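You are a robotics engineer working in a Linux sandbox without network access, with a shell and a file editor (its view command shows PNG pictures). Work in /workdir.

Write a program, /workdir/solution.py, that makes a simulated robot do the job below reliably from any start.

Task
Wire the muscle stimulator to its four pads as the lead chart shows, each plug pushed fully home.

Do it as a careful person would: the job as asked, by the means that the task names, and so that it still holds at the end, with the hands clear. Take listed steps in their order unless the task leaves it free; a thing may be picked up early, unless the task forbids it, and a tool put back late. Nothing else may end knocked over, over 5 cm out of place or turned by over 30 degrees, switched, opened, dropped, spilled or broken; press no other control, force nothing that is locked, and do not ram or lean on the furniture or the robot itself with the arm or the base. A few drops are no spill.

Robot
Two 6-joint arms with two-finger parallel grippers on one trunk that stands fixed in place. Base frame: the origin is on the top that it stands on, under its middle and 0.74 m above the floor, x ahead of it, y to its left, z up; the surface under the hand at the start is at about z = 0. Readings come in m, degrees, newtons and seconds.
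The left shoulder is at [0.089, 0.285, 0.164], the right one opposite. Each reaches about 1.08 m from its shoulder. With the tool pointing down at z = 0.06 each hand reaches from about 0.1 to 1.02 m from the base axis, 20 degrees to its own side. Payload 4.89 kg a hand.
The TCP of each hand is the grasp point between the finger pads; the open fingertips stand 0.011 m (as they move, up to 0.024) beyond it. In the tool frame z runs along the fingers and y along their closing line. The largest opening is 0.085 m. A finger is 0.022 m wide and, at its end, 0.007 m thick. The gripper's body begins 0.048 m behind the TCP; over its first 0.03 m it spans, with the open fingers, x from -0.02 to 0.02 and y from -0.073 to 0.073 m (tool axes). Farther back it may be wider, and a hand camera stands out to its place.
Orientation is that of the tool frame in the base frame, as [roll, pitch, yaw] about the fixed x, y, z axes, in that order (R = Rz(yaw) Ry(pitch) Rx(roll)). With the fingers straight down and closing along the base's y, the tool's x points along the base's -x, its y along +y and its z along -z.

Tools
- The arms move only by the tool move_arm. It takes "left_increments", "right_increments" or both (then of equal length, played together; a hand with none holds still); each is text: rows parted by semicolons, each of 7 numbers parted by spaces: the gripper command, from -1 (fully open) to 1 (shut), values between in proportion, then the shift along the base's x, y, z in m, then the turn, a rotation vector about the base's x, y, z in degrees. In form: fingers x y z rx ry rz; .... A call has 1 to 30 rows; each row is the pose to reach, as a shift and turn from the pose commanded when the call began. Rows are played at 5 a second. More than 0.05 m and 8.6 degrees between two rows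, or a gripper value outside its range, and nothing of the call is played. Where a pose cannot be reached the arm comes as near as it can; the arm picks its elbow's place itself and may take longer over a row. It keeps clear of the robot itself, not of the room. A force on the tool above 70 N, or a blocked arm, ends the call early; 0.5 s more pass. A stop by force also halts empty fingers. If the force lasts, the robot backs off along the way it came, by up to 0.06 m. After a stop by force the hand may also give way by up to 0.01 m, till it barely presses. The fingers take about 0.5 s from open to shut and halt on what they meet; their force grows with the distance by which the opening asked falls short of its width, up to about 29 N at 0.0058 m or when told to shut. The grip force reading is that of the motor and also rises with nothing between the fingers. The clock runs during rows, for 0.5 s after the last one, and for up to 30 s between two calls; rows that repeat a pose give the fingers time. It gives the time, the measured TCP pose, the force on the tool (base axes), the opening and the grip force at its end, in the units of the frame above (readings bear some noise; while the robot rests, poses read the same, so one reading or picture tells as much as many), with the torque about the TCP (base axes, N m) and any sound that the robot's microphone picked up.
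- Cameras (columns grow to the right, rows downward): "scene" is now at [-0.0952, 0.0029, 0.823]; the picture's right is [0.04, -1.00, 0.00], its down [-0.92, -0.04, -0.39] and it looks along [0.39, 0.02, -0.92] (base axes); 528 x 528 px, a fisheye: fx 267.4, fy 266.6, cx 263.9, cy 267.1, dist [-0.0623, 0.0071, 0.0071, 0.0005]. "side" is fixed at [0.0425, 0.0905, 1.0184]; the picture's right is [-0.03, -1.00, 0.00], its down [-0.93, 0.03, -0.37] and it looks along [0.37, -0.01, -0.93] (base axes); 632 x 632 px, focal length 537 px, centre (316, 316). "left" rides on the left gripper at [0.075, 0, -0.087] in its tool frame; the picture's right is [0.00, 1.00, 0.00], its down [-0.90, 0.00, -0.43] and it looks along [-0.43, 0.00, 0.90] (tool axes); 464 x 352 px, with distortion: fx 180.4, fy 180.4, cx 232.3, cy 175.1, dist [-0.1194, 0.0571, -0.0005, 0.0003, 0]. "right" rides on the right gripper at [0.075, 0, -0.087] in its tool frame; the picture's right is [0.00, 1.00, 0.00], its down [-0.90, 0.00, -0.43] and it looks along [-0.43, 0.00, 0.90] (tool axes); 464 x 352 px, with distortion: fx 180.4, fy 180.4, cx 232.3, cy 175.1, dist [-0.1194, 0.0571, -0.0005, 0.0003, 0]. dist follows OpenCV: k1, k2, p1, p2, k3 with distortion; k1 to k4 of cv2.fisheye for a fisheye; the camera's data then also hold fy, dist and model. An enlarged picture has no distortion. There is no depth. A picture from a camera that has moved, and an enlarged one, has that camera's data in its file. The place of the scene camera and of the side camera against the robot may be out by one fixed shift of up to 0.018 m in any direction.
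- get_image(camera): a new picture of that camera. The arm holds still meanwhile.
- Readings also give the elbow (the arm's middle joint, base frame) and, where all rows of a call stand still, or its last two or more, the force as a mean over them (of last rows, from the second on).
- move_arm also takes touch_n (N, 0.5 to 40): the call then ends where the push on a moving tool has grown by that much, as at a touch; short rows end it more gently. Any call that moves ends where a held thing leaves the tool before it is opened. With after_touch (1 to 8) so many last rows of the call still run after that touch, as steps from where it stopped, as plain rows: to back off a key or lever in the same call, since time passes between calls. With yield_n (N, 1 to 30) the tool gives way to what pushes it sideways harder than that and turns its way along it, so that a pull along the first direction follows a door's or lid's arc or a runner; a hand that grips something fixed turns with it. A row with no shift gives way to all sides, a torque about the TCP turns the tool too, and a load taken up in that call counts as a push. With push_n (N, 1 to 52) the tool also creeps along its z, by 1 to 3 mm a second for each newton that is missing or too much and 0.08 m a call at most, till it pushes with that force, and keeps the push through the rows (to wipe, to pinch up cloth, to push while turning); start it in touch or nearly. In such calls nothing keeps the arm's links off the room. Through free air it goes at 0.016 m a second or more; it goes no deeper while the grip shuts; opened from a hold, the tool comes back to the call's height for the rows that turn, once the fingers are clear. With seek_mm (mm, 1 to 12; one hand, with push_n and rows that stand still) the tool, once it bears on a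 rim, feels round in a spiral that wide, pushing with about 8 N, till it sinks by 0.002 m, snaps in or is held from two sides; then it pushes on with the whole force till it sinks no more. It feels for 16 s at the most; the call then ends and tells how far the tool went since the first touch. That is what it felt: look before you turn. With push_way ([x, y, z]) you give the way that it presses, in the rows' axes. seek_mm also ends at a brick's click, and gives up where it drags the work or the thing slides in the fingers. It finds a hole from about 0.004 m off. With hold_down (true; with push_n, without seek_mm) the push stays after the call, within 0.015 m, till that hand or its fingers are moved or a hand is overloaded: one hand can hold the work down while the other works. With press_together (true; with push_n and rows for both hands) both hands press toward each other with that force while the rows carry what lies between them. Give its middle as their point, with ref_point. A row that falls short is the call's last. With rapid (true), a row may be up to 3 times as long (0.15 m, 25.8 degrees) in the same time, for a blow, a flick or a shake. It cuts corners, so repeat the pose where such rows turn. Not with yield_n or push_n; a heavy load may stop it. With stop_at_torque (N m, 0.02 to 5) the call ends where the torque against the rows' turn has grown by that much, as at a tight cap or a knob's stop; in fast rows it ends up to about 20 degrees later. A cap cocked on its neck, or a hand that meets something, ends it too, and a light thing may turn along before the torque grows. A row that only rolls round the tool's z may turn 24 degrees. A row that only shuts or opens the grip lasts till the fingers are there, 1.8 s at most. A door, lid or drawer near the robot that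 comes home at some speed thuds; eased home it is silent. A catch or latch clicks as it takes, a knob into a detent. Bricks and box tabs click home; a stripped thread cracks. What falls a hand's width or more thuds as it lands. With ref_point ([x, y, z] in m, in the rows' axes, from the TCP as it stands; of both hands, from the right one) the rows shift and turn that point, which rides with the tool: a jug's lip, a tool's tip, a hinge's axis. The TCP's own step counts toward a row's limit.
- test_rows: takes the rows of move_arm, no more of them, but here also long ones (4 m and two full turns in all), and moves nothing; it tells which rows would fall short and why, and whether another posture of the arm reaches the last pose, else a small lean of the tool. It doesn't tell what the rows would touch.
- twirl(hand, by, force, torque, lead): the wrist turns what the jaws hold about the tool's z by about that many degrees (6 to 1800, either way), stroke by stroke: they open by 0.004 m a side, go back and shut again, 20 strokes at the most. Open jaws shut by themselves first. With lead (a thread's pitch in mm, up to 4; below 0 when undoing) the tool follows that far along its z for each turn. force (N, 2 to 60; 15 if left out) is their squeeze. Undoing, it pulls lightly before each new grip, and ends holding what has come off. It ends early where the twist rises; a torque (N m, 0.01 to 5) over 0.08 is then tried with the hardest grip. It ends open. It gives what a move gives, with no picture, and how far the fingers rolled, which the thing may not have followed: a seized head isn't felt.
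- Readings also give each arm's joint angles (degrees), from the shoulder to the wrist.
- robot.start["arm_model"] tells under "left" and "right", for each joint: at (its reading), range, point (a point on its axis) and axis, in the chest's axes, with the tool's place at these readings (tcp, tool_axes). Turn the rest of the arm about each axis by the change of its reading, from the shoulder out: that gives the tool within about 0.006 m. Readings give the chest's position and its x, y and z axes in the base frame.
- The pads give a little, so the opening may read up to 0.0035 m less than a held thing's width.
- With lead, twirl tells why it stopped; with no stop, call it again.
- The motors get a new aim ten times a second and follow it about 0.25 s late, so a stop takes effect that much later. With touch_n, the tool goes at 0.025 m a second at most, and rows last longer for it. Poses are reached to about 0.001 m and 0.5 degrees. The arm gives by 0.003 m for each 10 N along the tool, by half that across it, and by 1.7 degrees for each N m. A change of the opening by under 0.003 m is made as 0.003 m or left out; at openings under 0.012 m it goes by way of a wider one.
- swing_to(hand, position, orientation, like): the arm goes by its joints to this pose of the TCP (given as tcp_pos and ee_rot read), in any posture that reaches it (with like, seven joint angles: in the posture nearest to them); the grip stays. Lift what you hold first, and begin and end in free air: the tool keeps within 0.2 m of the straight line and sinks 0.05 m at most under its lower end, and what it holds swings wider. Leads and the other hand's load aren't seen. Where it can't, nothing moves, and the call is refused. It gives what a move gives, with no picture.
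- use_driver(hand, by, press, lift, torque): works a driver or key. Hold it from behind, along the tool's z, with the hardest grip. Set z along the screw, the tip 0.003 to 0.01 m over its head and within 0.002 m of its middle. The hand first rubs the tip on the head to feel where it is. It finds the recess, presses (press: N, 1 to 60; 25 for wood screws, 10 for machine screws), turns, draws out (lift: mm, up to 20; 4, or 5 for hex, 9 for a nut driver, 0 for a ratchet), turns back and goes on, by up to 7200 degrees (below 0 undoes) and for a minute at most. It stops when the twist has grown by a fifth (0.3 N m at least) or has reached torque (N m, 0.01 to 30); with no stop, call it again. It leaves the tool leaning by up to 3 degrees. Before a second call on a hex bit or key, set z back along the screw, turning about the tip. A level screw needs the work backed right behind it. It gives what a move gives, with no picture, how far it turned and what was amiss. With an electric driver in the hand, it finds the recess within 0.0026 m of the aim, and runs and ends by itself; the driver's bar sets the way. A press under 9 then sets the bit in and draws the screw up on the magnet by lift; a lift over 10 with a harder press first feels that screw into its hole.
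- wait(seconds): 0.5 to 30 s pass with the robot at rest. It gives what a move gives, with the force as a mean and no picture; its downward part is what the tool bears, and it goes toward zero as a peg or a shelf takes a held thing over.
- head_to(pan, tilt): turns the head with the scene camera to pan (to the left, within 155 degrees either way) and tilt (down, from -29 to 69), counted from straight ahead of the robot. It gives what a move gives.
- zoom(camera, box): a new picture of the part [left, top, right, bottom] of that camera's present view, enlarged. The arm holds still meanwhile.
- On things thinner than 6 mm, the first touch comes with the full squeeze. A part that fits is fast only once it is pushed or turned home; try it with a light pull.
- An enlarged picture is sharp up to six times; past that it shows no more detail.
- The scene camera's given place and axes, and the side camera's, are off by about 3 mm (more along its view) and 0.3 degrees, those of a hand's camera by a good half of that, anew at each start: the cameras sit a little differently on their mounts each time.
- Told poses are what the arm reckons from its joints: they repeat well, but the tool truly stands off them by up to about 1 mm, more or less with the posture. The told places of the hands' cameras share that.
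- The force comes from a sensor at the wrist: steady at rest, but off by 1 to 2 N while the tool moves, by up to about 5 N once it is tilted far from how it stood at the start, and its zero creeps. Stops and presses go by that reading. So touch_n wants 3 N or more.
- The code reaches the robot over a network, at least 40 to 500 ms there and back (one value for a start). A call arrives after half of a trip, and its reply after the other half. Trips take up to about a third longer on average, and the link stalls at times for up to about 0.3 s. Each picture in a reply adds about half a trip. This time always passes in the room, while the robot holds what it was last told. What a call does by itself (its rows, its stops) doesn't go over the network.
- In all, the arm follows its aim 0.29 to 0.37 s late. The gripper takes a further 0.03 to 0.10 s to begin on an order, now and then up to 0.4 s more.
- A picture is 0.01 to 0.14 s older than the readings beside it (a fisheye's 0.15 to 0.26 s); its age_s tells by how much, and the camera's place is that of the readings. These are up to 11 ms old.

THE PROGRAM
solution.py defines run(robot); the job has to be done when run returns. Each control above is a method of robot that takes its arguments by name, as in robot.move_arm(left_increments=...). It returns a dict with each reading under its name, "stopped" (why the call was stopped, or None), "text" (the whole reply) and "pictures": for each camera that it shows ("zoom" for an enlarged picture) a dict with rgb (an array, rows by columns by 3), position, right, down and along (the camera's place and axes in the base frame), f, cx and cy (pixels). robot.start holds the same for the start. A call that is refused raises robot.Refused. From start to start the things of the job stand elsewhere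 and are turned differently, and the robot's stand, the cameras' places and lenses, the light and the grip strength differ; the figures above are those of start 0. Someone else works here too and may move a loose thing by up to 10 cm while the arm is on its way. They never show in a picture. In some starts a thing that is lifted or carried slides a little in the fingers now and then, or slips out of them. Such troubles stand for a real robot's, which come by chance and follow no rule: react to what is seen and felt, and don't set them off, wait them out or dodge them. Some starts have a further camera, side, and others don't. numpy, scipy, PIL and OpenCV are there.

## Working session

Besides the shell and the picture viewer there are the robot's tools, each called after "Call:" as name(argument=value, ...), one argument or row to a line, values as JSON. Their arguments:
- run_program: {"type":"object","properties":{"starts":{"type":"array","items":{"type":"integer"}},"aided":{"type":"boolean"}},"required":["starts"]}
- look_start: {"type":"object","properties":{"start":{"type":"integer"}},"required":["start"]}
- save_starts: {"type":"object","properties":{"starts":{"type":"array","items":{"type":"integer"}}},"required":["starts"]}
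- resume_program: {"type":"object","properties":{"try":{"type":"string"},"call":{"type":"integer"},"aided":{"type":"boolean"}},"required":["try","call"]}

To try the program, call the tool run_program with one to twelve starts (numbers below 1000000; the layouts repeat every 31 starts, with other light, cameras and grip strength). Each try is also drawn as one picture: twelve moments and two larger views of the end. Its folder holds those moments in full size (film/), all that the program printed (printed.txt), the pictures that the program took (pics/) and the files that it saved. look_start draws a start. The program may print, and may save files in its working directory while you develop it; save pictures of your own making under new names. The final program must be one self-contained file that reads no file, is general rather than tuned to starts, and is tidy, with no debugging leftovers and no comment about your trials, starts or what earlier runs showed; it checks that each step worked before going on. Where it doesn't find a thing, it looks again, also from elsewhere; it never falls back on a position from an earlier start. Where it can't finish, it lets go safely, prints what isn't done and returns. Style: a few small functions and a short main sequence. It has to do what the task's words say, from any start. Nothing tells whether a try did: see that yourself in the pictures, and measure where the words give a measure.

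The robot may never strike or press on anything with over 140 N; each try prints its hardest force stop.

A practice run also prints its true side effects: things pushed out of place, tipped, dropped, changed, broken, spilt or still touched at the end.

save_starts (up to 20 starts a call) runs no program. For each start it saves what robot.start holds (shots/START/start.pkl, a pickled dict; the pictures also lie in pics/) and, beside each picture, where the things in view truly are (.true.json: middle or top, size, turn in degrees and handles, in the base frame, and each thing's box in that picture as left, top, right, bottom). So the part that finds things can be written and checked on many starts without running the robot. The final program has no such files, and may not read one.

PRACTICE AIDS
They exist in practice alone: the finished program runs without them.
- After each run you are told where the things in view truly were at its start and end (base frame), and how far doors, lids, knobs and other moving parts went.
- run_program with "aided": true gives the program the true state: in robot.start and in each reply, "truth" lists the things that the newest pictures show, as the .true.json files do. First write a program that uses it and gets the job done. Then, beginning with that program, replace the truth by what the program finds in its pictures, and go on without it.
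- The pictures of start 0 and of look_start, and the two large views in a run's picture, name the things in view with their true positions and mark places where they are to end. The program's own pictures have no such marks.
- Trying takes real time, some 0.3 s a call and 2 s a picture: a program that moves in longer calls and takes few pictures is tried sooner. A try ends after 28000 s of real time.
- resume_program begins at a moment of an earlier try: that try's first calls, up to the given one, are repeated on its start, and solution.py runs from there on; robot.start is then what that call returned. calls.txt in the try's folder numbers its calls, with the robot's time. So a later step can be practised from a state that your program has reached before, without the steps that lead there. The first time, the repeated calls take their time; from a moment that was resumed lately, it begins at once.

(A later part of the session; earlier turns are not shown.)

```bash
cd /workdir && cat src/p1_vision.py; cat tv.py; cat lg.sh; python tab.py
```

```text
# ---------------------------------------------------------------- pictures

def project(pic, points):
    """Pixels of base-frame points; the slight distortion of a hand camera is left out."""
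    p = np.asarray(points) - pic['position']
    ray = np.stack([p @ pic['right'], p @ pic['down']], -1) / np.maximum(p @ pic['along'], 1e-4)[..., None]
    if pic.get('model') == 'fisheye':
        r = np.linalg.norm(ray, axis=-1, keepdims=True) + 1e-9
        ray *= np.arctan(r) * np.polyval([*pic['dist'][::-1], 1], np.arctan(r) ** 2) / r
    return ray * pic['f'] + [pic['cx'], pic['cy']]


def sample(image, pixels):
    return cv2.remap(np.float32(image), np.float32(pixels), None, cv2.INTER_LINEAR, borderMode=cv2.BORDER_REPLICATE)


def log_colours(pic):
    """The picture in logarithms, with its exposure and colour cast taken out."""
    rgb = np.float32(pic['rgb'])
    white = np.median(rgb[rgb.sum(-1) >= np.median(rgb.sum(-1))], 0)
    return np.log((rgb / (white + 1) + 0.08) / 1.08)


def top_view(pics, points):
    """The colours that the pictures show at a grid of points; neutral where none shows them."""
    total, weights = 0, 1e-6
    for pic in pics:
        pixels = project(pic, points)
        margin = np.minimum(pixels, np.array(pic['rgb'].shape[1::-1]) - 1 - pixels).min(-1, keepdims=True)
        weight = np.clip(margin / 25, 0, 1) * (pic['f'] / 500) ** 4
        total, weights = total + weight * sample(log_colours(pic), pixels), weights + weight
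    return np.float32(total / weights)


def tint(log, colour):
    """About 1 where the picture has this lead's colour, 0 where it is grey or of another colour."""
    red, green, blue = np.moveaxis(log, -1, 0)
    chroma = (red - green + 1.155j * (blue - (red + green) / 2)) * np.exp(-1j * np.radians(HUES[colour]))
    return np.float32(np.maximum(chroma.real - 2.5 * np.maximum(abs(chroma.imag) - 0.15 * chroma.real, 0), 0)
                      / CHROMA[colour])


def disc(diameter, step):
    return cv2.getStructuringElement(cv2.MORPH_ELLIPSE, (int(diameter / step) | 1,) * 2)


def contrast(log, step):
    """Local contrast, limited so that print under glare counts as much as any."""
    grey = cv2.GaussianBlur(log[..., 0], (0, 0), 0.001 / step)
    return np.tanh((grey - cv2.GaussianBlur(grey, (0, 0), 0.004 / step)) / 0.04)


def balanced(*zones):
    """A template from (zone, weight) pairs: the weighted sum of the image's means over the zones."""
    return sum(weight * zone / zone.sum() for zone, weight in zones)


def plug_template(u, v):
    half = BODY / 2
    return balanced((inside(u, v, (-half, half, -0.005, 0.005)), 0.8),
                    (inside(u, v, (-half - 0.016, -half, -0.002, 0.002)), 0.2),
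                    (inside(u, abs(v), (-half, half, 0.007, 0.011)), -0.5),
                    (inside(u, abs(v), (-half - 0.01, -half - 0.001, 0.0045, 0.008)), -0.25),
                    (inside(u, v, (half + 0.001, half + 0.009, -0.006, 0.006)), -0.5))


def cord_template(u, v):
    return balanced((inside(u, v, (-0.01, 0.01, -0.0014, 0.0014)), 1),
                    (inside(u, abs(v), (-0.012, 0.012, 0.004, 0.009)), -2.5))


def board_template(u, v):
    r = np.hypot(abs(u) - PADS[0, 0], abs(v) - PADS[0, 1]) - DISC_RADIUS
    return balanced(((r > 0) & (r < 0.006), 0.5), ((r < 0) & (r > -0.006), -0.5))


def case_template(u, v):
    def rim(box, near, far):
        grow = np.array([-1, 1, -1, 1])
        return inside(u, v, box + far * grow) & ~inside(u, v, box + near * grow)
    return sum(balanced((rim(box, -0.004, 0), weight), (rim(box, 0, 0.004), -weight))
               for box, weight in ((CASE, 0.15), (LABEL, -0.2), (DISPLAY, 0.15)))


def match(image, step, template, reach, yaws, slant=(0, 0)):
    """For each pixel, the best score of the template over these turns, and that turn.

    A round thing looks wider from the side; slant is how far the line of sight runs for each metre that it falls.
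    """
    offsets, scores = grid([-round(reach / step) * step] * 2, [round(reach / step) * step] * 2, step), []
    for yaw in yaws:
        along, across = turn(UP, yaw)[:2, :2].T
        kernel = template(offsets @ along, offsets @ across / np.hypot(1, across @ slant))
        scores.append(cv2.filter2D(np.float32(image), -1, np.float32(kernel), borderType=cv2.BORDER_CONSTANT))
    return np.max(scores, 0), np.asarray(yaws)[np.argmax(scores, 0)]


def peaks(score, yaw, xy, least, apart):
    """Poses (x, y, 0, yaw) at the score's peaks, the best first."""
    score, found = score.copy(), []
    while score.max() > least:
        best = np.unravel_index(score.argmax(), score.shape)
        found.append(np.array([*xy[best], 0, yaw[best]]))
        score[np.linalg.norm(xy - xy[best], axis=-1) < apart] = 0
    return found


def find_flat(pics, end, low, high, yaws, least):
    """Pose of the thing that takes this end of the leads, within a rectangle, or None."""
    template, z = (board_template, BOARD_TOP) if end == 'pad' else (case_template, CASE_TOP)
    step = 0.002
    xy = grid(np.subtract(low, 0.1), np.add(high, 0.1), step)
    score, yaw = match(contrast(top_view(pics, at_height(xy, z)), step), step, template, 0.11, yaws)
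    DEBUG.append((end, round(score.max(), 2)))
    return next(iter(peaks(score, yaw, xy, least, 9)), None)


def lead_mask(log, colour, step):
    """Soft mask of a colour, cut at half of its local strength so that shade and blur do not matter."""
    strength = cv2.morphologyEx(tint(log, colour), cv2.MORPH_CLOSE, disc(0.003, step))
    nearby = cv2.dilate(strength, disc(0.009, step))
    mask = np.clip((strength / np.maximum(nearby, 0.45) - 0.35) / 0.3, 0, 1) * (nearby > 0.38)
    bulky = cv2.morphologyEx(np.uint8(strength > 0.25), cv2.MORPH_OPEN, disc(0.032, step))
    return mask * (1 - cv2.dilate(bulky, disc(0.012, step)))


def find_plugs(mask, xy, step, yaws, slant=(0, 0)):
    """Poses of the plugs that lie in a mask: the middle of the body, and the way the pin points."""
    thick = cv2.morphologyEx(mask, cv2.MORPH_OPEN, disc(0.007 * np.hypot(1, np.hypot(*slant)), step))
    score, yaw = match((mask + thick) / 2, step, plug_template, 0.033, yaws, slant)
    return peaks(score * (score == cv2.dilate(score, disc(0.02, step))), yaw, xy, 0.6, 0.01)


def find_cord(mask, xy, step, yaws, apart):
    """Poses along a cord, wherever it runs with none of its own colour close by."""
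    score, yaw = match(mask, step, cord_template, 0.016, yaws)
    return peaks(score, yaw, xy, 0.4, apart)


# ---------------------------------------------------------------- reading

def read_letters(patches):
    """The letters A to D, one in each of four grey patches."""
    models = [np.float32([list(row) for row in rows.split()]) for rows in GLYPHS.values()]
    likeness = np.zeros((4, 4))
    for row, patch in zip(likeness, patches):
        parts, _ = ndimage.label(patch < np.mean(np.percentile(patch, [8, 92])))
        sizes = np.bincount(parts.ravel(), minlength=2)[1:]
        if sizes.max():
            letter = parts == sizes.argmax() + 1
            letter = cv2.resize(np.float32(letter[ndimage.find_objects(np.uint8(letter))[0]]), (5, 7),
                                interpolation=cv2.INTER_AREA)
            row[:] = [1 - abs(letter - model).mean() for model in models]
    rows, order = linear_sum_assignment(-likeness)
    DEBUG.append(likeness.round(2))
    if np.sort(likeness[rows, order])[1] < 0.7:
        raise Trouble('the letters are not legible')
    return [list(GLYPHS)[k] for k in order]


def find_bars(pic):
    """The chart's coloured bars from the top down, each as (colour, left end, right end) in pixels."""
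    log, choices = log_colours(pic), []
    for colour in HUES:
        parts, _ = ndimage.label(tint(log, colour) > 0.4)
        choices.append([])
        for part in np.flatnonzero(np.bincount(parts.ravel())[1:] > 100) + 1:
            pixels = np.argwhere(parts == part)[:, ::-1]
            middle = pixels.mean(0)
            _, spread, (way, _) = np.linalg.svd(pixels - middle, full_matrices=False)
            if spread[1] < 0.12 * spread[0] and abs(way[0]) > 0.6:
                along = (pixels - middle) @ way * np.sign(way[0])
                choices[-1].append((colour, *(middle + way * np.sign(way[0]) * t for t in (along.min(), along.max()))))
    for bars in product(*choices):
        left, right = np.array([bar[1:] for bar in bars]).swapaxes(0, 1)
        length = np.linalg.norm(right - left, axis=1).mean()
        if np.ptp(right - left, axis=0).max() < 0.25 * length and np.ptp(left, axis=0).max() < 0.8 * length:
            return sorted(bars, key=lambda bar: bar[2][1])
    raise Trouble('the lead chart is not in view')


def chart_sheet(bars):
    """The map from (share of a bar's length, line) on the chart to pixels."""
    ends = [(side, row) for row in range(4) for side in (0, 1)]
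    return cv2.findHomography(np.float32(ends), np.float32([end for bar in bars for end in bar[1:]]))[0]


def read_chart(pic):
    """(colour, pad letter) for the outputs 1 to 4."""
    bars = find_bars(pic)
    sheet = chart_sheet(bars)
    spots = np.stack(np.meshgrid(np.linspace(1.03, 1.21, 36), np.linspace(-0.5, 0.5, 48)), -1)
    grey = log_colours(pic).max(-1)
    letters = read_letters([sample(grey, cv2.perspectiveTransform(spots + [0, row], sheet)) for row in range(4)])
    return [(bar[0], letter) for bar, letter in zip(bars, letters)]


def read_pads(pic, board):
    """The letter beside each of the board's pads."""
    spots = -grid((-0.02, -0.013), (0.02, 0.013), 0.0005)
    return read_letters([top_view([pic], placed(board, at_height(spots + [u, 2.03 * v], BOARD_TOP))).max(-1)
                         for u, v, _ in PADS])


# ---------------------------------------------------------------- fitting outlines

def fit_edges(pic, image, outline, guess, spread, reaches, least):
    """Adjust the parameters of an outline till it lies on the image's edges; also gives the share that does.

    outline(p) gives points on the edges, and for each a step toward the side where the image is higher.
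    """
    p, image = np.array(guess, float), cv2.GaussianBlur(np.float32(image), (0, 0), 0.8)
    for reach in reaches:
        points, uphill = outline(p)
        pixels = project(pic, points)
        along = project(pic, points + 1e-4 * uphill[:, 1]) - pixels
        normal = unit(along[:, ::-1] * [1, -1])
        normal *= np.sign(((project(pic, points + 1e-4 * uphill[:, 0]) - pixels) * normal).sum(1))[:, None]
        offsets = np.arange(-reach - 1, reach + 1.1, 0.25)
        profile = sample(image, pixels[:, None] + offsets[:, None] * normal[:, None])
        slope, offsets = (profile[:, 8:] - profile[:, :-8]) / 2, offsets[4:-4]
        steep = slope.max(1, keepdims=True)
        weight = np.maximum(slope - 0.6 * steep, 0) * (abs(offsets - offsets[slope.argmax(1), None]) < 3) + 1e-12
        edge = (weight * offsets).sum(1) / weight.sum(1)
        shown = ((pixels > 3) & (pixels < np.array(image.shape[::-1]) - 4)).all(1)
        used = shown & (steep[:, 0] > least) & (abs(edge) < reach - 0.5)

        def misses(q):
            return (((project(pic, outline(q)[0]) - pixels) * normal).sum(1) - edge)[used] / max(reach / 6, 0.5)

        def costs(q):
            miss = misses(q)
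            return np.r_[np.sign(miss) * np.sqrt(np.log1p(miss ** 2)), (q - guess) / spread]
        p = least_squares(costs, p, x_scale=spread, xtol=1e-4, ftol=1e-4).x
    return p, (abs(misses(p)) < 2).sum() / max(shown.sum(), 40)


def ring(middle, radius, count):
    """A level circle's points, with the outward and the running direction at each."""
    out = np.array([heading(a) for a in np.linspace(0, 360, count, endpoint=False)])
    return middle + radius * out, np.stack([out, np.cross(UP, out)], 1)


def frame_edges(box, z, sign):
    """A level rectangle's points, with the outward (or inward) and the running direction at each."""
    corners = np.array([[box[0], box[2], z], [box[1], box[2], z], [box[1], box[3], z], [box[0], box[3], z]])
    sides = [(np.linspace(a, b, 24)[2:-2], unit(b - a)) for a, b in zip(corners, np.roll(corners, -1, 0))]
    return (np.vstack([points for points, _ in sides]),
            np.vstack([np.tile([sign * np.cross(way, UP), way], (20, 1, 1)) for _, way in sides]))


def joined(parts):
    return tuple(np.concatenate(part) for part in zip(*parts))


def flat_edges(end, eye):
    """The sharp edges of the board or the stimulator seen from a point, all in its own frame."""
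    if end == 'output':
        return joined([frame_edges(LABEL, CASE_TOP, 1), frame_edges(DISPLAY, CASE_TOP, -1)])
    points, steps = joined([ring([*pad[:2], DISC_TOP], DISC_RADIUS, 40) for pad in PADS])
    points[((eye - points) * steps[:, 0]).sum(1) > 0, 2] = BOARD_TOP
    return joined([(points, steps)] + [ring(pad, HOLE_RADIUS, 16) for pad in PADS])


def fit_flat(pic, end, pose):
    """Exact pose (x, y, z, yaw, roll, pitch) of the board or the stimulator in a picture."""
    points, steps = flat_edges(end, (pic['position'] - pose[:3]) @ turn(UP, pose[3]))
    fitted, share = fit_edges(pic, np.exp(log_colours(pic)[..., 0]), lambda p: (placed(p, points), steps @ tilted(p).T),
                              np.r_[pose[:4], 0, 0], np.array([0.01, 0.01, 0.003, 5, 0.3, 0.3]), (12, 6, 3, 3), 0.01)
    DEBUG.append(('flat', round(share, 2), fitted))
    if share < 0.3:
        raise Trouble(f'the {THINGS[end]} is not where it should be')
    return fitted


def plug_axes(axis, toward):
    """Columns: the way of the pin, the side, and the way across that lies nearest to the given one."""
    side = unit(np.cross(toward, axis))
    return np.c_[axis, side, np.cross(axis, side)]


def plug_edges(eye, middle, axis, swell):
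    """The outline of a plug seen from a point: the sides of its body and its sleeve, and the body's rims."""
    _, side, facing = plug_axes(axis, eye - middle).T
    profile = np.vstack([np.linspace((BODY / 2 - 0.001, PLUG_RADIUS), (0.002 - BODY / 2, PLUG_RADIUS), 16),
                         np.linspace((-BODY / 2, SLEEVE_RADII[0]), (-BODY / 2 - SLEEVE, SLEEVE_RADII[1]), 12)[5:-1]])
    along, radius, parts = profile[:, :1], profile[:, 1:], []
    grazing = radius / ((eye - middle) @ facing)
    for hand in (side, -side):
        out = grazing * facing + np.sqrt(1 - grazing ** 2) * hand
        parts.append((middle + along * axis + (radius + swell) * out, [[-normal, axis] for normal in out]))
        for way, fillet, angles in ((axis, 0, range(26, 66, 3)), (-axis, FILLET, range(52, 74, 2))):
            half = -facing if (eye - middle) @ way > BODY / 2 else facing
            cos, sin = np.cos(np.radians(angles))[:, None], np.sin(np.radians(angles))[:, None]
            core = middle + (BODY / 2 - fillet) * way + (PLUG_RADIUS - fillet) * (cos * half + sin * hand)
            normal = unit(np.cross(cos * hand - sin * half, eye - core))
            normal *= np.sign(normal @ way)[:, None]
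            parts.append((core + (fillet + swell) * normal, np.stack([-normal, cos * hand - sin * half], 1)))
    return joined(parts)


def chroma(pic, colour):
    """How much of this colour the picture has, in a measure that blur leaves edges in place in."""
    red, green, blue = np.moveaxis(np.exp(log_colours(pic)), -1, 0)
    amount = ((red - green + 1.155j * (blue - (red + green) / 2)) * np.exp(-1j * np.radians(HUES[colour]))).real
    return amount / np.percentile(amount, 98)


def fit_plug(pic, colour, middle, axis, spread):
    """Exact middle and axis of a plug; spread is how far it may be off: along, aside, in depth, pitch and heading."""
    axes = plug_axes(axis, pic['position'] - middle)

    def pose(p):
        return middle + axes @ p[:3], turn(axes[:, 1:] @ p[3:5], 1) @ axis
    fitted, share = fit_edges(pic, chroma(pic, colour), lambda p: plug_edges(pic['position'], *pose(p), p[5]),
                              np.zeros(6), np.r_[spread, 0.0001], (24, 10, 4, 3), 0.02)
    DEBUG.append(('plug', round(float(share), 2), fitted * [1e3, 1e3, 1e3, 1, 1, 1e3]))
    if share < 0.35:
        raise Trouble(f'the {colour} plug is not where it should be')
    return pose(fitted)


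def seat_gap(pic, colour, hole, way):
    """How far the plug in a hole stands out from home, or None if no plug of this colour is seen there."""
    _, side, facing = plug_axes(way, pic['position'] - hole).T
    step, flank = 0.00025, 0.0046
    out = np.arange(-0.03, 0.07, step)
    lines = hole - out[:, None] * way + np.array([[-flank], [flank]])[..., None] * side
    log = sample(log_colours(pic), project(pic, lines))
    hidden = np.clip(np.max([tint(log, other) for other in HUES if other != colour], 0) / 0.3 - 0.5, 0, 1)
    seen = 1.02 - ndimage.maximum_filter1d(hidden, 9)
    flanks, seen = (np.clip(tint(log, colour) / 0.6, 0, 1) * seen).sum(0), seen.sum(0)
    slant = abs((pic['position'] - hole) @ way / ((pic['position'] - hole) @ facing))
    half, gaps = BODY / 2 + slant * np.sqrt(PLUG_RADIUS ** 2 - flank ** 2), np.arange(-0.003, PIN, step)
    beyond = abs(out - BODY / 2 - gaps[:, None]) - half
    zones = (beyond < 0, 0.5), (abs(beyond + 0.002) < 0.002, 0.5), (abs(beyond - 0.002) < 0.002, -1)
    scores = sum(weight * (zone @ flanks) / (zone @ seen) for zone, weight in zones)
    DEBUG.append(('seat', colour, round(float(scores.max()), 2), round(float(gaps[scores.argmax()] * 1e3), 1), round(float(scores[gaps < 0.0012].max()), 2)))
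    return gaps[np.argmax(scores + 0.13 * (gaps < HOME - 0.0007))] if scores.max() > 0.33 else None


def finger_middle(pic, pose, opening):
    """Where along the tool's y the picture shows the middle between the two pads."""
    step, reach = 0.00005, 0.005
    y, z = np.meshgrid(np.arange(-1, 1 + 1e-6, step / (opening / 2 + 0.009 + reach)) * (opening / 2 + 0.009 + reach),
                       np.linspace(-0.008, 0.018, 27))
    faces = sample(log_colours(pic).mean(-1), project(pic, pose[0] + np.dstack([0 * y + PAD_HALF, y, z]) @ pose[1].T))
    edges = np.sqrt(abs(ndimage.gaussian_filter1d(faces.mean(0), 3, order=1)))
    edges -= ndimage.gaussian_filter1d(edges, 20)
    shifts = np.arange(-round(reach / step), round(reach / step) + 1)
    pad = np.arange(round((opening / 2 - 0.0003) / step), round((opening / 2 + 0.0085) / step))
    middles = len(edges) // 2 + shifts[:, None]
    return shifts[(edges[middles + pad] * edges[middles - pad]).sum(1).argmax()] * step


DEBUG = []


import pickle,time,glob
exec(''.join(open(f).read() for f in sorted(glob.glob('src/p[0-8]*.py'))))
np.set_printoptions(precision=1,suppress=True,linewidth=200)
def P(run,n): return pickle.load(open(f'runs/{run}/{n}.pkl','rb'))
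def survey_data(i):
    D=[P(f'012_start{i}',f's{k}') for k in (0,1,2,3)]; T={}
    for d in D:
        for t in d['truth']: T[(t['name'],tuple(t['centre']))]=t
    return [d['pic'] for d in D[1:]],list(T.values())
def show(ims,cols,name='v/m.png'):
    ims=[np.uint8(np.clip(i,0,255)) for i in ims]; ims=[np.dstack([i]*3) if i.ndim==2 else i for i in ims]
    H=max(i.shape[0] for i in ims);W=max(i.shape[1] for i in ims)
    ims=[cv2.copyMakeBorder(i,0,H-i.shape[0]+2,0,W-i.shape[1]+2,0) for i in ims]
    while len(ims)%cols: ims.append(ims[0]*0)
    cv2.imwrite(name,np.vstack([np.hstack(ims[i:i+cols]) for i in range(0,len(ims),cols)])[...,::-1])
def vis(V): return np.exp(V)*150-12
def Z(run,n): return P(run,f'z{n:03d}')
def scene_of(run,n,seated={}):
    from tv1 import FakeHead,mkleads
    leads=mkleads()
    for l in leads: l.seated={e:None for e in seated.get(l.colour,())}; l.gaps={e:0 for e in l.seated}
    chart=[z for z in (Z(run,k) for k in range(1,6)) if z['who'].startswith('look<look_at_chart')][-1]['pic']
    import re
    m=re.search(r"'shift', array\(\[(.*?)\]",open(f'runs/{run}/log.txt').read()); sh=np.array(eval('['+m.group(1)+']')) if m else 0
    pics=[dict(p,position=p['position']+sh) for p in (Z(run,n+k)['pic'] for k in range(3))]; chart=dict(chart,position=chart['position']+sh)
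    return survey(FakeHead(pics,chart),fake_arms(),leads),pics
def gaps(scene,hand,pose):
    q=inverse(hand,pose)
    if q is None: return None
    (_, links, base), tool = forward(hand, q), hand_balls(pose); balls = np.vstack([tool, links])
    g=[scene.wall - 0.005 - (balls[:, 1] + balls[:, 3]).max(), np.subtract(*np.vstack([tool[~FINGER_BALLS], links])[:, 2:].T).min() + 0.01]
    for tree, top in scene.obstacles: g.append((np.hypot(tree.query(balls[:, :2])[0], np.maximum(balls[:, 2] - top, 0)) - balls[:, 3]).min())
    for ours, theirs, kept in ((balls[:len(tool) + 6], base, 0.036), (tool, links[-9:], 0.03),(tool, links[8:14], 0.03), (balls, scene.arms[OTHER[hand]].balls, 0.028),(balls,POST_BALLS,0)):
        g.append((cdist(ours[:, :3], theirs[:, :3]) - ours[:, 3:] - theirs[:, 3]).min() - kept)
    return np.round(q).astype(int).tolist(),np.round(np.array(g)*1e3).astype(int).tolist()
def tcp(z,h='right'): return np.array(z['read'][h+'_tcp_pos']),Rotation.from_euler('xyz',z['read'][h+'_ee_rot'],degrees=True).as_matrix()

class FakeArm(Arm):
    def __init__(s,hand): s.hand=hand; s.taken_at=None; s.opening=GAPE; s.force=np.zeros(3); s.rows=0; s.set(forward(hand,PARK)[0])
    def set(s,pose): s.pose=s.told=pose; s.q=inverse(s.hand,pose); s.balls=arm_balls(s.hand,s.q)
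    def play(s,poses,**o):
        s.rows+=len(poses); s.set(poses[-1]); s.force=np.array([0,0,o.get('push_n',0.)]); return True
def fake_arms(): return {h:FakeArm(h) for h in MIRROR}
check_seats=lambda *a: None
#!/bin/bash
grep -v -E "look_over|^    \('(pad|output)', np|^ +\[|travel<park|clear_the_view|^## \[" runs/$1/log.txt | sed -E "s/<take_step//; s/<trial//; s/<run//g; s/array//g; s/np.float64//g; s/\{.*\}//; s/the commanded pose.*//; s/the force on the tool changed by as much as was asked/TOUCH/" | cut -c1-${2:-190}
{'name': 'red plug', 'centre': [0.204, -0.156, 0.006], 'size': [0.012, 0.012, 0.052], 'yaw': -102.0, 'tilt': 90, 'foot_top_z': [-0.001, 0.013], 'box': [442, 414, 450, 442]}
{'yellow plug', 'blue plug', 'yellow lead', 'green lead', 'leaflet', 'green plug', 'blue lead', 'lead chart', 'muscle stimulator', 'red lead', 'red plug'}
0  C(0.58,-0.09,-85) S(0.37,0.20,-82) R:(0.20,-0.16,-12)(0.19,-0.20,-6) B:(0.23,-0.24,39)(0.24,-0.30,20) Y:(0.17,0.35,11)(0.18,0.31,11) G:(0.29,0.41,20)(0.31,0.37,17)
1  C(0.55,0.21,-82) S(0.37,0.42,-80) R:(0.29,0.00,11)(0.30,-0.04,11) B:(0.14,-0.08,6)(0.14,-0.12,6) Y:(0.11,0.61,30)(0.13,0.57,30) G:(0.24,0.59,-12)(0.23,0.55,-12)
2  S(0.35,0.49,-92) C(0.53,0.22,-88) R:(0.11,0.15,40)(0.14,0.11,39) B:(0.24,0.04,0)(0.24,-0.00,0) Y:(0.29,0.78,-11)(0.28,0.73,-11) G:(0.17,0.66,-6)(0.17,0.62,-6)
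3  C(0.62,0.04,-86) S(0.38,0.20,-96) R:(0.20,-0.19,-32)(0.18,-0.23,-32) B:(0.33,-0.29,0)(0.33,-0.34,0) Y:(0.23,0.53,21)(0.25,0.49,21) G:(0.14,0.24,37)
4  C(0.59,0.17,-94) S(0.37,0.42,-80) R:(0.31,0.11,15)(0.32,0.06,15) B:(0.12,0.01,-6)(0.12,-0.04,-6) Y:(0.12,0.64,-32)(0.10,0.60,-32) G:(0.25,0.51,-21)(0.23,0.46,-21)
5  C(0.50,0.28,-108) R:(0.28,0.00,-23)(0.26,-0.04,-23) B:(0.17,-0.10,-25)(0.15,-0.14,-25) Y:(0.16,0.69,-9)(0.16,0.64,-9) G:(0.33,0.58,12)(0.34,0.54,12)
6  C(0.49,0.31,-83) R:(0.10,0.13,-32)(0.07,0.10,-39) B:(0.16,0.01,-9)(0.16,-0.04,-17) Y:(0.31,0.84,10)(0.32,0.79,10) G:(0.19,0.66,-16)(0.17,0.62,-16)
7  C(0.57,0.09,-89) R:(0.36,0.01,17)(0.37,-0.03,17) B:(0.17,-0.05,-31)(0.14,-0.09,-31) Y:(0.17,0.57,-21)(0.15,0.53,-21) G:(0.31,0.57,17)(0.32,0.53,17)
8  C(0.61,0.18,-84) R:(0.14,0.09,-20)(0.13,0.05,-20) B:(0.37,-0.12,-19)(0.36,-0.16,-19) Y:(0.31,0.68,-16)(0.30,0.64,-15) G:(0.18,0.57,17)(0.19,0.53,18)
9  C(0.62,-0.05,-88) S(0.35,0.22,-85) R:(0.22,-0.19,18)(0.24,-0.23,18) B:(0.36,-0.32,35)(0.39,-0.36,35) Y:(0.33,0.54,8)(0.34,0.49,8) G:(0.17,0.34,7)(0.17,0.29,7)
10  C(0.58,0.02,-72) S(0.37,0.19,-96) R:(0.35,-0.20,4)(0.36,-0.25,4) B:(0.31,-0.28,6)(0.32,-0.33,6) Y:(0.28,0.49,-29)(0.26,0.45,-29) G:(0.12,0.30,3)(0.12,0.25,3)
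11  C(0.57,0.19,-85) S(0.34,0.39,-89) R:(0.18,-0.00,-7)(0.18,-0.05,-7) B:(0.35,-0.10,-16)(0.34,-0.14,-16) Y:(0.33,0.71,-25)(0.31,0.67,-25) G:(0.20,0.48,-12)(0.19,0.44,-12)
12  C(0.59,0.17,-90) R:(0.18,0.05,-3)(0.18,0.00,-3) B:(0.34,-0.03,7)(0.35,-0.07,7) Y:(0.25,0.76,21)(0.27,0.71,21) G:(0.22,0.65,3)(0.23,0.60,3)
13  S(0.36,0.46,-87) C(0.61,0.29,-92) R:(0.15,0.12,-17)(0.14,0.07,-17) B:(0.21,0.06,-5)(0.20,0.01,-5) Y:(0.11,0.64,-15) G:(0.27,0.64,35)(0.30,0.60,35)
14  C(0.49,0.28,-83) S(0.33,0.44,-88) R:(0.12,0.12,32)(0.15,0.09,32) B:(0.25,-0.03,16)(0.27,-0.07,16) Y:(0.15,0.68,-23)(0.13,0.64,-23) G:(0.18,0.57,-37)(0.16,0.54,-37)
15  S(0.36,0.41,-86) C(0.60,0.26,-86) R:(0.36,0.01,-26)(0.34,-0.04,-26) B:(0.12,0.00,-20)(0.10,-0.04,-20) Y:(0.25,0.67,37)(0.28,0.64,37) G:(0.23,0.59,-1)(0.23,0.55,-1)
16  C(0.51,0.25,-102) S(0.33,0.39,-94) R:(0.15,0.02,30)(0.17,-0.02,30) B:(0.21,-0.11,-19)(0.19,-0.15,-19) Y:(0.15,0.58,31)(0.17,0.54,31) G:(0.15,0.48,31)(0.18,0.45,31)
17  C(0.61,0.26,-94) R:(0.15,0.14,-25)(0.13,0.10,-25) B:(0.27,-0.02,-26)(0.25,-0.07,-26) Y:(0.25,0.73,26)(0.27,0.69,26) G:(0.25,0.57,21)(0.26,0.53,21)
18  C(0.59,0.20,-101) R:(0.22,0.09,17)(0.23,0.04,17) B:(0.21,-0.02,-36)(0.18,-0.05,-36) Y:(0.24,0.71,27)(0.26,0.67,27) G:(0.23,0.54,-7)(0.23,0.50,-7)
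19  C(0.55,0.18,-101) S(0.31,0.35,-90) R:(0.23,-0.05,17)(0.24,-0.10,17) B:(0.08,-0.13,-5)(0.08,-0.17,-5) Y:(0.33,0.62,-14)(0.32,0.57,-14) G:(0.23,0.50,-21)(0.21,0.46,-21)
20  C(0.47,0.24,-78) R:(0.08,0.15,-18)(0.07,0.11,-18) B:(0.14,-0.02,11)(0.15,-0.07,11) Y:(0.09,0.61,14)(0.10,0.57,14) G:(0.27,0.66,4)(0.28,0.62,4)
```

```bash
cd /workdir && ls runs/028_start14 | grep -v pkl; ls runs/028_start14/film | head -20; cat /tmp/s14.txt | cut -c1-170 | head -150
```

```text
calls.txt
film
film.png
log.txt
pics
printed.txt
solution.py
00_0s.png
01_44s.png
02_104s.png
03_152s.png
04_263s.png
05_372s.png
06_575s.png
07_823s.png
08_1012s.png
09_1215s.png
10_1524s.png
11_1696s.png
 ('work', 'green', ['pad', 'output'], 'slide_back', ([0.332, 0.442, 0. , 3. ]), ((0.01811943300038296),))
 ('landing', (([ 0.14, -0.02, 0. , 15. ]), 180), (0.036889511576906585))
 ('work', 'green', ['pad', 'output'], 'move_lead', ([ 0.222, 0.547, 0. , 140. ]), '')
 ('work', 'green', ['pad', 'output'], 'plug_in', ([ 0.1425, -0.041 , 0. , 190. ]), ('right', 48))
 ('pushed', 15.0, ([ 1.0179, 0.1086, -0.0667]))
 g 0.59, -1.2, 0.59)
## green lead: there is no free place for it
 ('landing', (([ 0.12, 0.18, 0. , -75. ]), -45), (0.06699827718204711))
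 ('work', 'red', ['pad', 'output'], 'move_lead', ([ 0.159 , 0.1795, 0. , 90. ]), '')
 g 0.53, -1.0, 0.53)
 ('landing', (([ 0.48, -0.1 , 0. , 0. ]), 0), (0.004999999999999993))
 ('work', 'green', ['output'], 'move_lead', ([ 0.1845, 0.0835, 0. , 170. ]), '')
 g 0.65, -0.5, 0.65)
 ('work', 'green', ['output'], 'plug_in', ([ 0.504, -0.107, 0. , 210. ]), ('right', 7))
 ('pushed', 15.6, ([1.5625, 0.4356, 1.1688]))
 g 0.65, -0.5, 0.65) g 0.76, -0.5, 0.76)
 ('work', 'red', ['pad', 'output'], 'plug_in', ([ 0.1155, 0.196 , 0. , 70. ]), ('left', 36))
 ('pushed', 10.0, ([-4.0449, -0.2525, 0.0192]))
 ('pushed', 14.1, ([ 0.1168, -0.3271, 0.4887]))
 r 0.54, -0.7, 0.54) g 0.59, -0.2, 0.59) g 0.76, -0.5, 0.76)
 ('work', 'red', ['output'], 'plug_in', ([ 0.1665, 0.0835, 0. , 250. ]), ('left', -5))
## red lead: there is no room to put its plug in
 r 0.54, -0.7, 0.54) g 0.61, -0.2, 0.61) g 0.79, -0.5, 0.79)
 ('work', 'red', ['output'], 'plug_in', ([ 0.168, 0.082, 0. , 250. ]), ('left', -5))
## red lead: there is no room to put its plug in
 r 0.54, -0.7, 0.54) g 0.61, -0.2, 0.61) g 0.81, -0.5, 0.81)
 ('landing', (([ 0.12, 0.1 , 0. , -60. ]), 0), (0.07171001859222836))
 ('work', 'red', ['output'], 'move_lead', ([ 0.15 , 0.1495, 0. , 140. ]), '')
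 r 0.6, -1.2, 0.6) g 0.63, -0.7, 0.63) g 0.8, -0.2, 0.8)
 ('landing', (([0.16, 0.02, 0. , 0. ]), 0), (0.07591489466495374))
 ('work', 'red', ['output'], 'move_lead', ([ 0.1485, 0.025 , 0. , 120. ]), '')
## red lead: something lies in the way of the fingers
 r 0.59, -1.0, 0.59) g 0.62, -0.5, 0.62) g 0.76, -0.5, 0.76)
 ('landing', (([ 0.18, -0.08, 0. , -105. ]), 0), (0.040651215039753955))
 ('work', 'yellow', ['pad', 'output'], 'move_lead', ([ 0.186 , 0.6685, 0. , 150. ]), '')
 r 0.6, -1.0, 0.6) g 0.64, -0.7, 0.64) g 0.7, -1.0, 0.7)
 ('work', 'yellow', ['pad', 'output'], 'plug_in', ([ 0.174 , -0.0725, 0. , 40. ]), ('left', 48))
 ('pushed', 8.8, ([-5.1505, -0.2196, 0.2066]))
 ('pushed', 15.1, ([1.0578, 0.054 , 0.7674]))
 r 0.62, -1.0, 0.62) y 0.74, -0.2, 0.74) g 0.73, -0.7, 0.73) g 0.69, -0.7, 0.69)
 ('work', 'yellow', ['output'], 'plug_in', ([ 0.204, -0.095, 0. , 260. ]), ('right', -5))
 ('pushed', 13.5, ([-0.4512, -0.3538, 0.7947]))
 r 0.44, 6.8, 0.37) y 0.74, -0.2, 0.74) g 0.72, -1.2, 0.72) y 0.69, -0.5, 0.69) g 0.69, -0.7, 0.69)
 ('work', 'blue', ['pad', 'output'], 'plug_in', ([ 0.267, -0.065, 0. , 200. ]), ('right', 48))
 ('pushed', 11.6, ([-2.403 , -0.1174, 0.7421]))
 ('pushed', 13.5, ([-0.5392, -0.1137, -0.4206]))
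 r 0.45, 6.8, 0.39) b 0.67, 3.5, 0.45) y 0.74, 0.0, 0.74) g 0.76, -1.0, 0.76) y 0.71, -0.5, 0.71) g 0.68, -0.7, 0.68)
 ('work', 'blue', ['pad', 'output'], 'push_again', ([0.309, 0.157, 0.028]), '')
 ('pushed', 11.1, ([-2.9156, -0.5975, -0.423 ]))
 ('pushed', 13.2, ([-0.7567, -0.2645, -0.5951]))
 r 0.46, 7.0, 0.38) b 0.67, 3.0, 0.55) y 0.71, 0.0, 0.71) g 0.79, -1.0, 0.79) y 0.72, -0.5, 0.72) g 0.68, -0.7, 0.68)
 ('work', 'blue', ['output'], 'plug_in', ([ 0.2595, -0.0035, 0. , 240. ]), ('left', -12))
 ('pushed', 14.8, ([ 0.7836, -1.1386, 0.8676]))
 r 0.46, 7.0, 0.34) b 0.68, 3.0, 0.57) y 0.76, 0.0, 0.76) g 0.76, -1.2, 0.76) b 0.86, -0.7, 0.86) y 0.73, -0.5, 0.73) g 0.9, -0.7, 0.9)
 ('landing', (([ 0.12, 0.06, 0. , 90. ]), 0), (0.039971731532167494))
 ('work', 'red', ['output'], 'move_lead', ([ 0.15, 0.13, 0. , 90. ]), '')
 r 0.77, -1.7, 0.77) b 0.7, 3.3, 0.55) y 0.75, 0.0, 0.75) g 0.8, -0.7, 0.8) b 0.86, -0.7, 0.86) y 0.72, -0.5, 0.72) g 0.9, -0.7, 0.9)
 ('landing', (([ 0.12, 0.06, 0. , 90. ]), 0), (0.07084000476152141))
 ('work', 'red', ['output'], 'move_lead', ([ 0.1035, 0.1345, 0. , 90. ]), '')
## red lead: there is no room for the hand
 r 0.75, -1.7, 0.75) b 0.71, 3.0, 0.56) y 0.75, 0.0, 0.75) g 0.8, -0.7, 0.8) b 0.86, -0.7, 0.86) y 0.72, -0.5, 0.72) g 0.91, -1.0, 0.91)
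 ('landing', (([ 0.12, 0.1 , 0. , -60. ]), 0), (0.09767319023617844))
 ('work', 'red', ['output'], 'move_lead', ([ 0.126 , 0.1735, 0. , 40. ]), '')
## red lead: it is not in the fingers
 r 0.74, -1.7, 0.74) b 0.71, 3.0, 0.56) y 0.75, 0.0, 0.75) g 0.79, -1.0, 0.79) b 0.87, -0.7, 0.87) y 0.72, -0.5, 0.72) g 0.89, -1.0, 0.89)
 ('landing', (([ 0.12, 0.1 , 0. , -75. ]), 0), (0.03531598900791499))
 ('work', 'red', ['output'], 'move_lead', ([ 0.1155, 0.0955, 0. , 110. ]), '')
## red lead: it is not in the fingers
 r 0.75, -1.5, 0.75) b 0.7, 3.0, 0.56) y 0.76, 0.0, 0.76) g 0.81, -0.7, 0.81) b 0.86, -0.7, 0.86) y 0.72, -0.5, 0.72) g 0.91, -0.7, 0.91)
 ('landing', (([0.16, 0.02, 0. , 0. ]), 180), (0.05232689300364098))
 ('work', 'red', ['output'], 'move_lead', ([ 0.114 , 0.0355, 0. , 60. ]), '')
## red lead: there is no room for the hand
 r 0.76, -1.7, 0.76) b 0.7, 3.0, 0.57) y 0.76, -0.2, 0.76) g 0.8, -1.0, 0.8) b 0.87, -0.7, 0.87) y 0.72, -0.5, 0.72) g 0.9, -0.7, 0.9)
 ('landing', (([ 0.12, 0.18, 0. , -90. ]), 0), (0.12026637987741992))
 ('work', 'red', ['output'], 'move_lead', ([ 0.1575, 0.1975, 0. , 50. ]), '')
## red lead: there is no room for the hand
 r 0.77, -1.7, 0.77) b 0.71, 3.3, 0.56) y 0.74, -0.2, 0.74) g 0.8, -0.7, 0.8) b 0.86, -0.7, 0.86) y 0.71, -0.5, 0.71) g 0.91, -1.0, 0.91)
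 ('landing', (([ 0.12, 0.06, 0. , 90. ]), 0), (0.06425421531015002))
 ('work', 'red', ['output'], 'move_lead', ([ 0.105 , 0.1285, 0. , 90. ]), '')
## red lead: there is no room for the hand
 r 0.74, -1.5, 0.74) b 0.7, 3.3, 0.55) y 0.75, 0.0, 0.75) g 0.82, -1.0, 0.82) b 0.86, -0.7, 0.86) y 0.72, -0.5, 0.72) g 0.91, -0.7, 0.91)
 ('landing', (([ 0.12, 0.04, 0. , -30. ]), 0), (0.08945073108507248))
 ('work', 'red', ['output'], 'move_lead', ([ 0.117, 0.163, 0. , 50. ]), '')
## red lead: it is not in the fingers
 r 0.74, -1.5, 0.74) b 0.71, 3.0, 0.57) y 0.75, -0.2, 0.75) g 0.79, -0.7, 0.79) b 0.86, -0.7, 0.86) y 0.71, -0.5, 0.71) g 0.88, -0.7, 0.88)
 ('landing', (([ 0.12, 0.1 , 0. , -90. ]), 135), (0.08481069244696166))
 ('work', 'red', ['output'], 'move_lead', ([ 0.1005, 0.0055, 0. , 20. ]), '')
 r 0.72, -1.5, 0.72) b 0.71, 3.0, 0.57) y 0.75, -0.2, 0.75) g 0.79, -1.0, 0.79) b 0.87, -0.7, 0.87) y 0.71, -0.5, 0.71) g 0.9, -0.7, 0.9)
 ('work', 'red', ['output'], 'plug_in', ([ 0.1365, 0.0955, 0. , 50. ]), ('left', -5))
## red lead: there is no room to hold the stimulator
 r 0.47, -1.7, 0.47) b 0.69, 3.3, 0.43) y 0.75, -0.2, 0.75) g 0.79, -0.7, 0.79) r 0.0, 1.5, 0.0) b 0.88, -0.7, 0.88) y 0.72, -0.7, 0.72) g 0.89, -1.0, 0.89)
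 ('work', 'blue', ['pad'], 'push_again', ([0.3073, 0.157 , 0.028 ]), '')
 ('pushed', 11.3, ([-2.6735, -0.9122, 0.3898]))
 ('pushed', 13.4, ([-0.6171, -0.4183, -0.1265]))
 r 0.46, -1.2, 0.46) b 0.66, 3.5, 0.35) y 0.75, -0.2, 0.75) g 0.79, -1.0, 0.79) b 0.89, -0.7, 0.89) y 0.71, -0.5, 0.71) g 0.88, -1.0, 0.88)
 ('work', 'blue', ['pad'], 'push_again', ([0.3073, 0.155 , 0.028 ]), '')
 ('pushed', 11.1, ([-2.9111, -0.7855, 0.2116]))
 ('pushed', 11.6, ([-2.3674, -0.8175, 0.0256]))
 ('pushed', 12.6, ([-1.3522, -0.4904, 0.2549]))
 r 0.5, -1.5, 0.5) b 0.64, 3.5, 0.38) y 0.76, -0.2, 0.76) g 0.77, -1.0, 0.77) b 0.87, -0.7, 0.87) y 0.72, -0.5, 0.72) g 0.9, -0.7, 0.9)
 ('work', 'blue', ['pad'], 'push_again', ([0.3073, 0.155 , 0.028 ]), '')
 ('pushed', 11.5, ([-2.4771, -0.6051, -0.0991]))
 ('pushed', 12.3, ([-1.6542, -0.4855, 0.1984]))
 ('pushed', 13.7, ([-0.275 , -0.7316, 0.2488]))
 r 0.49, -1.7, 0.49) b 0.66, 3.3, 0.39) y 0.77, -0.2, 0.77) g 0.77, -0.7, 0.77) b 0.87, -0.7, 0.87) y 0.72, -0.7, 0.72) g 0.89, -1.0, 0.89)
 ('work', 'blue', ['pad'], 'push_again', ([0.3073, 0.155 , 0.028 ]), '')
 ('pushed', 11.6, ([-2.4252, -0.2819, -0.447 ]))
 ('pushed', 12.2, ([-1.8025, -0.7299, 0.1305]))
 ('pushed', 14.6, ([ 0.6109, -0.1766, 0.3002]))
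 r 0.49, -1.5, 0.49) b 0.58, 3.0, 0.41) y 0.77, -0.5, 0.77) g 0.76, -1.0, 0.76) b 0.87, -1.0, 0.87) y 0.74, -0.5, 0.74) g 0.9, -0.7, 0.9)
 ('work', 'blue', ['pad'], 'push_again', ([0.3073, 0.155 , 0.028 ]), '')
 ('pushed', 11.7, ([-2.2617, -0.7726, 0.0058]))
 ('pushed', 12.3, ([-1.7334, -0.3843, 0.0441]))
 ('pushed', 14.3, ([ 0.3025, -0.384 , 0.2004]))
 r 0.48, -1.7, 0.48) b 0.65, 2.8, 0.52) y 0.75, -0.2, 0.75) g 0.77, -1.0, 0.77) b 0.88, -1.0, 0.88) y 0.72, -0.5, 0.72) g 0.89, -0.7, 0.89)
## red lead: there is no free place for it
## no lead can be worked on
 r 0.46, -1.2, 0.46) b 0.58, 3.5, 0.41) y 0.78, -0.5, 0.78) g 0.82, -2.0, 0.82) b 0.9, -1.0, 0.9) y 0.75, -0.5, 0.75) g 0.91, -0.5, 0.91)
 ('work', 'blue', ['pad'], 'push_again', ([0.3073, 0.157 , 0.028 ]), '')
 ('pushed', 11.2, ([-2.776 , -0.5063, -0.4116]))
 ('pushed', 12.0, ([-2.0147, -0.4153, 0.3963]))
 ('pushed', 13.5, ([-0.4614, -0.4765, -0.2451]))
 r 0.47, -1.2, 0.47) b 0.58, 3.5, 0.43) y 0.78, -0.5, 0.78) g 0.8, -1.7, 0.8) b 0.91, -1.0, 0.91) y 0.71, -0.5, 0.71) g 0.9, -0.5, 0.9)
## red lead: there is no free place for it
```

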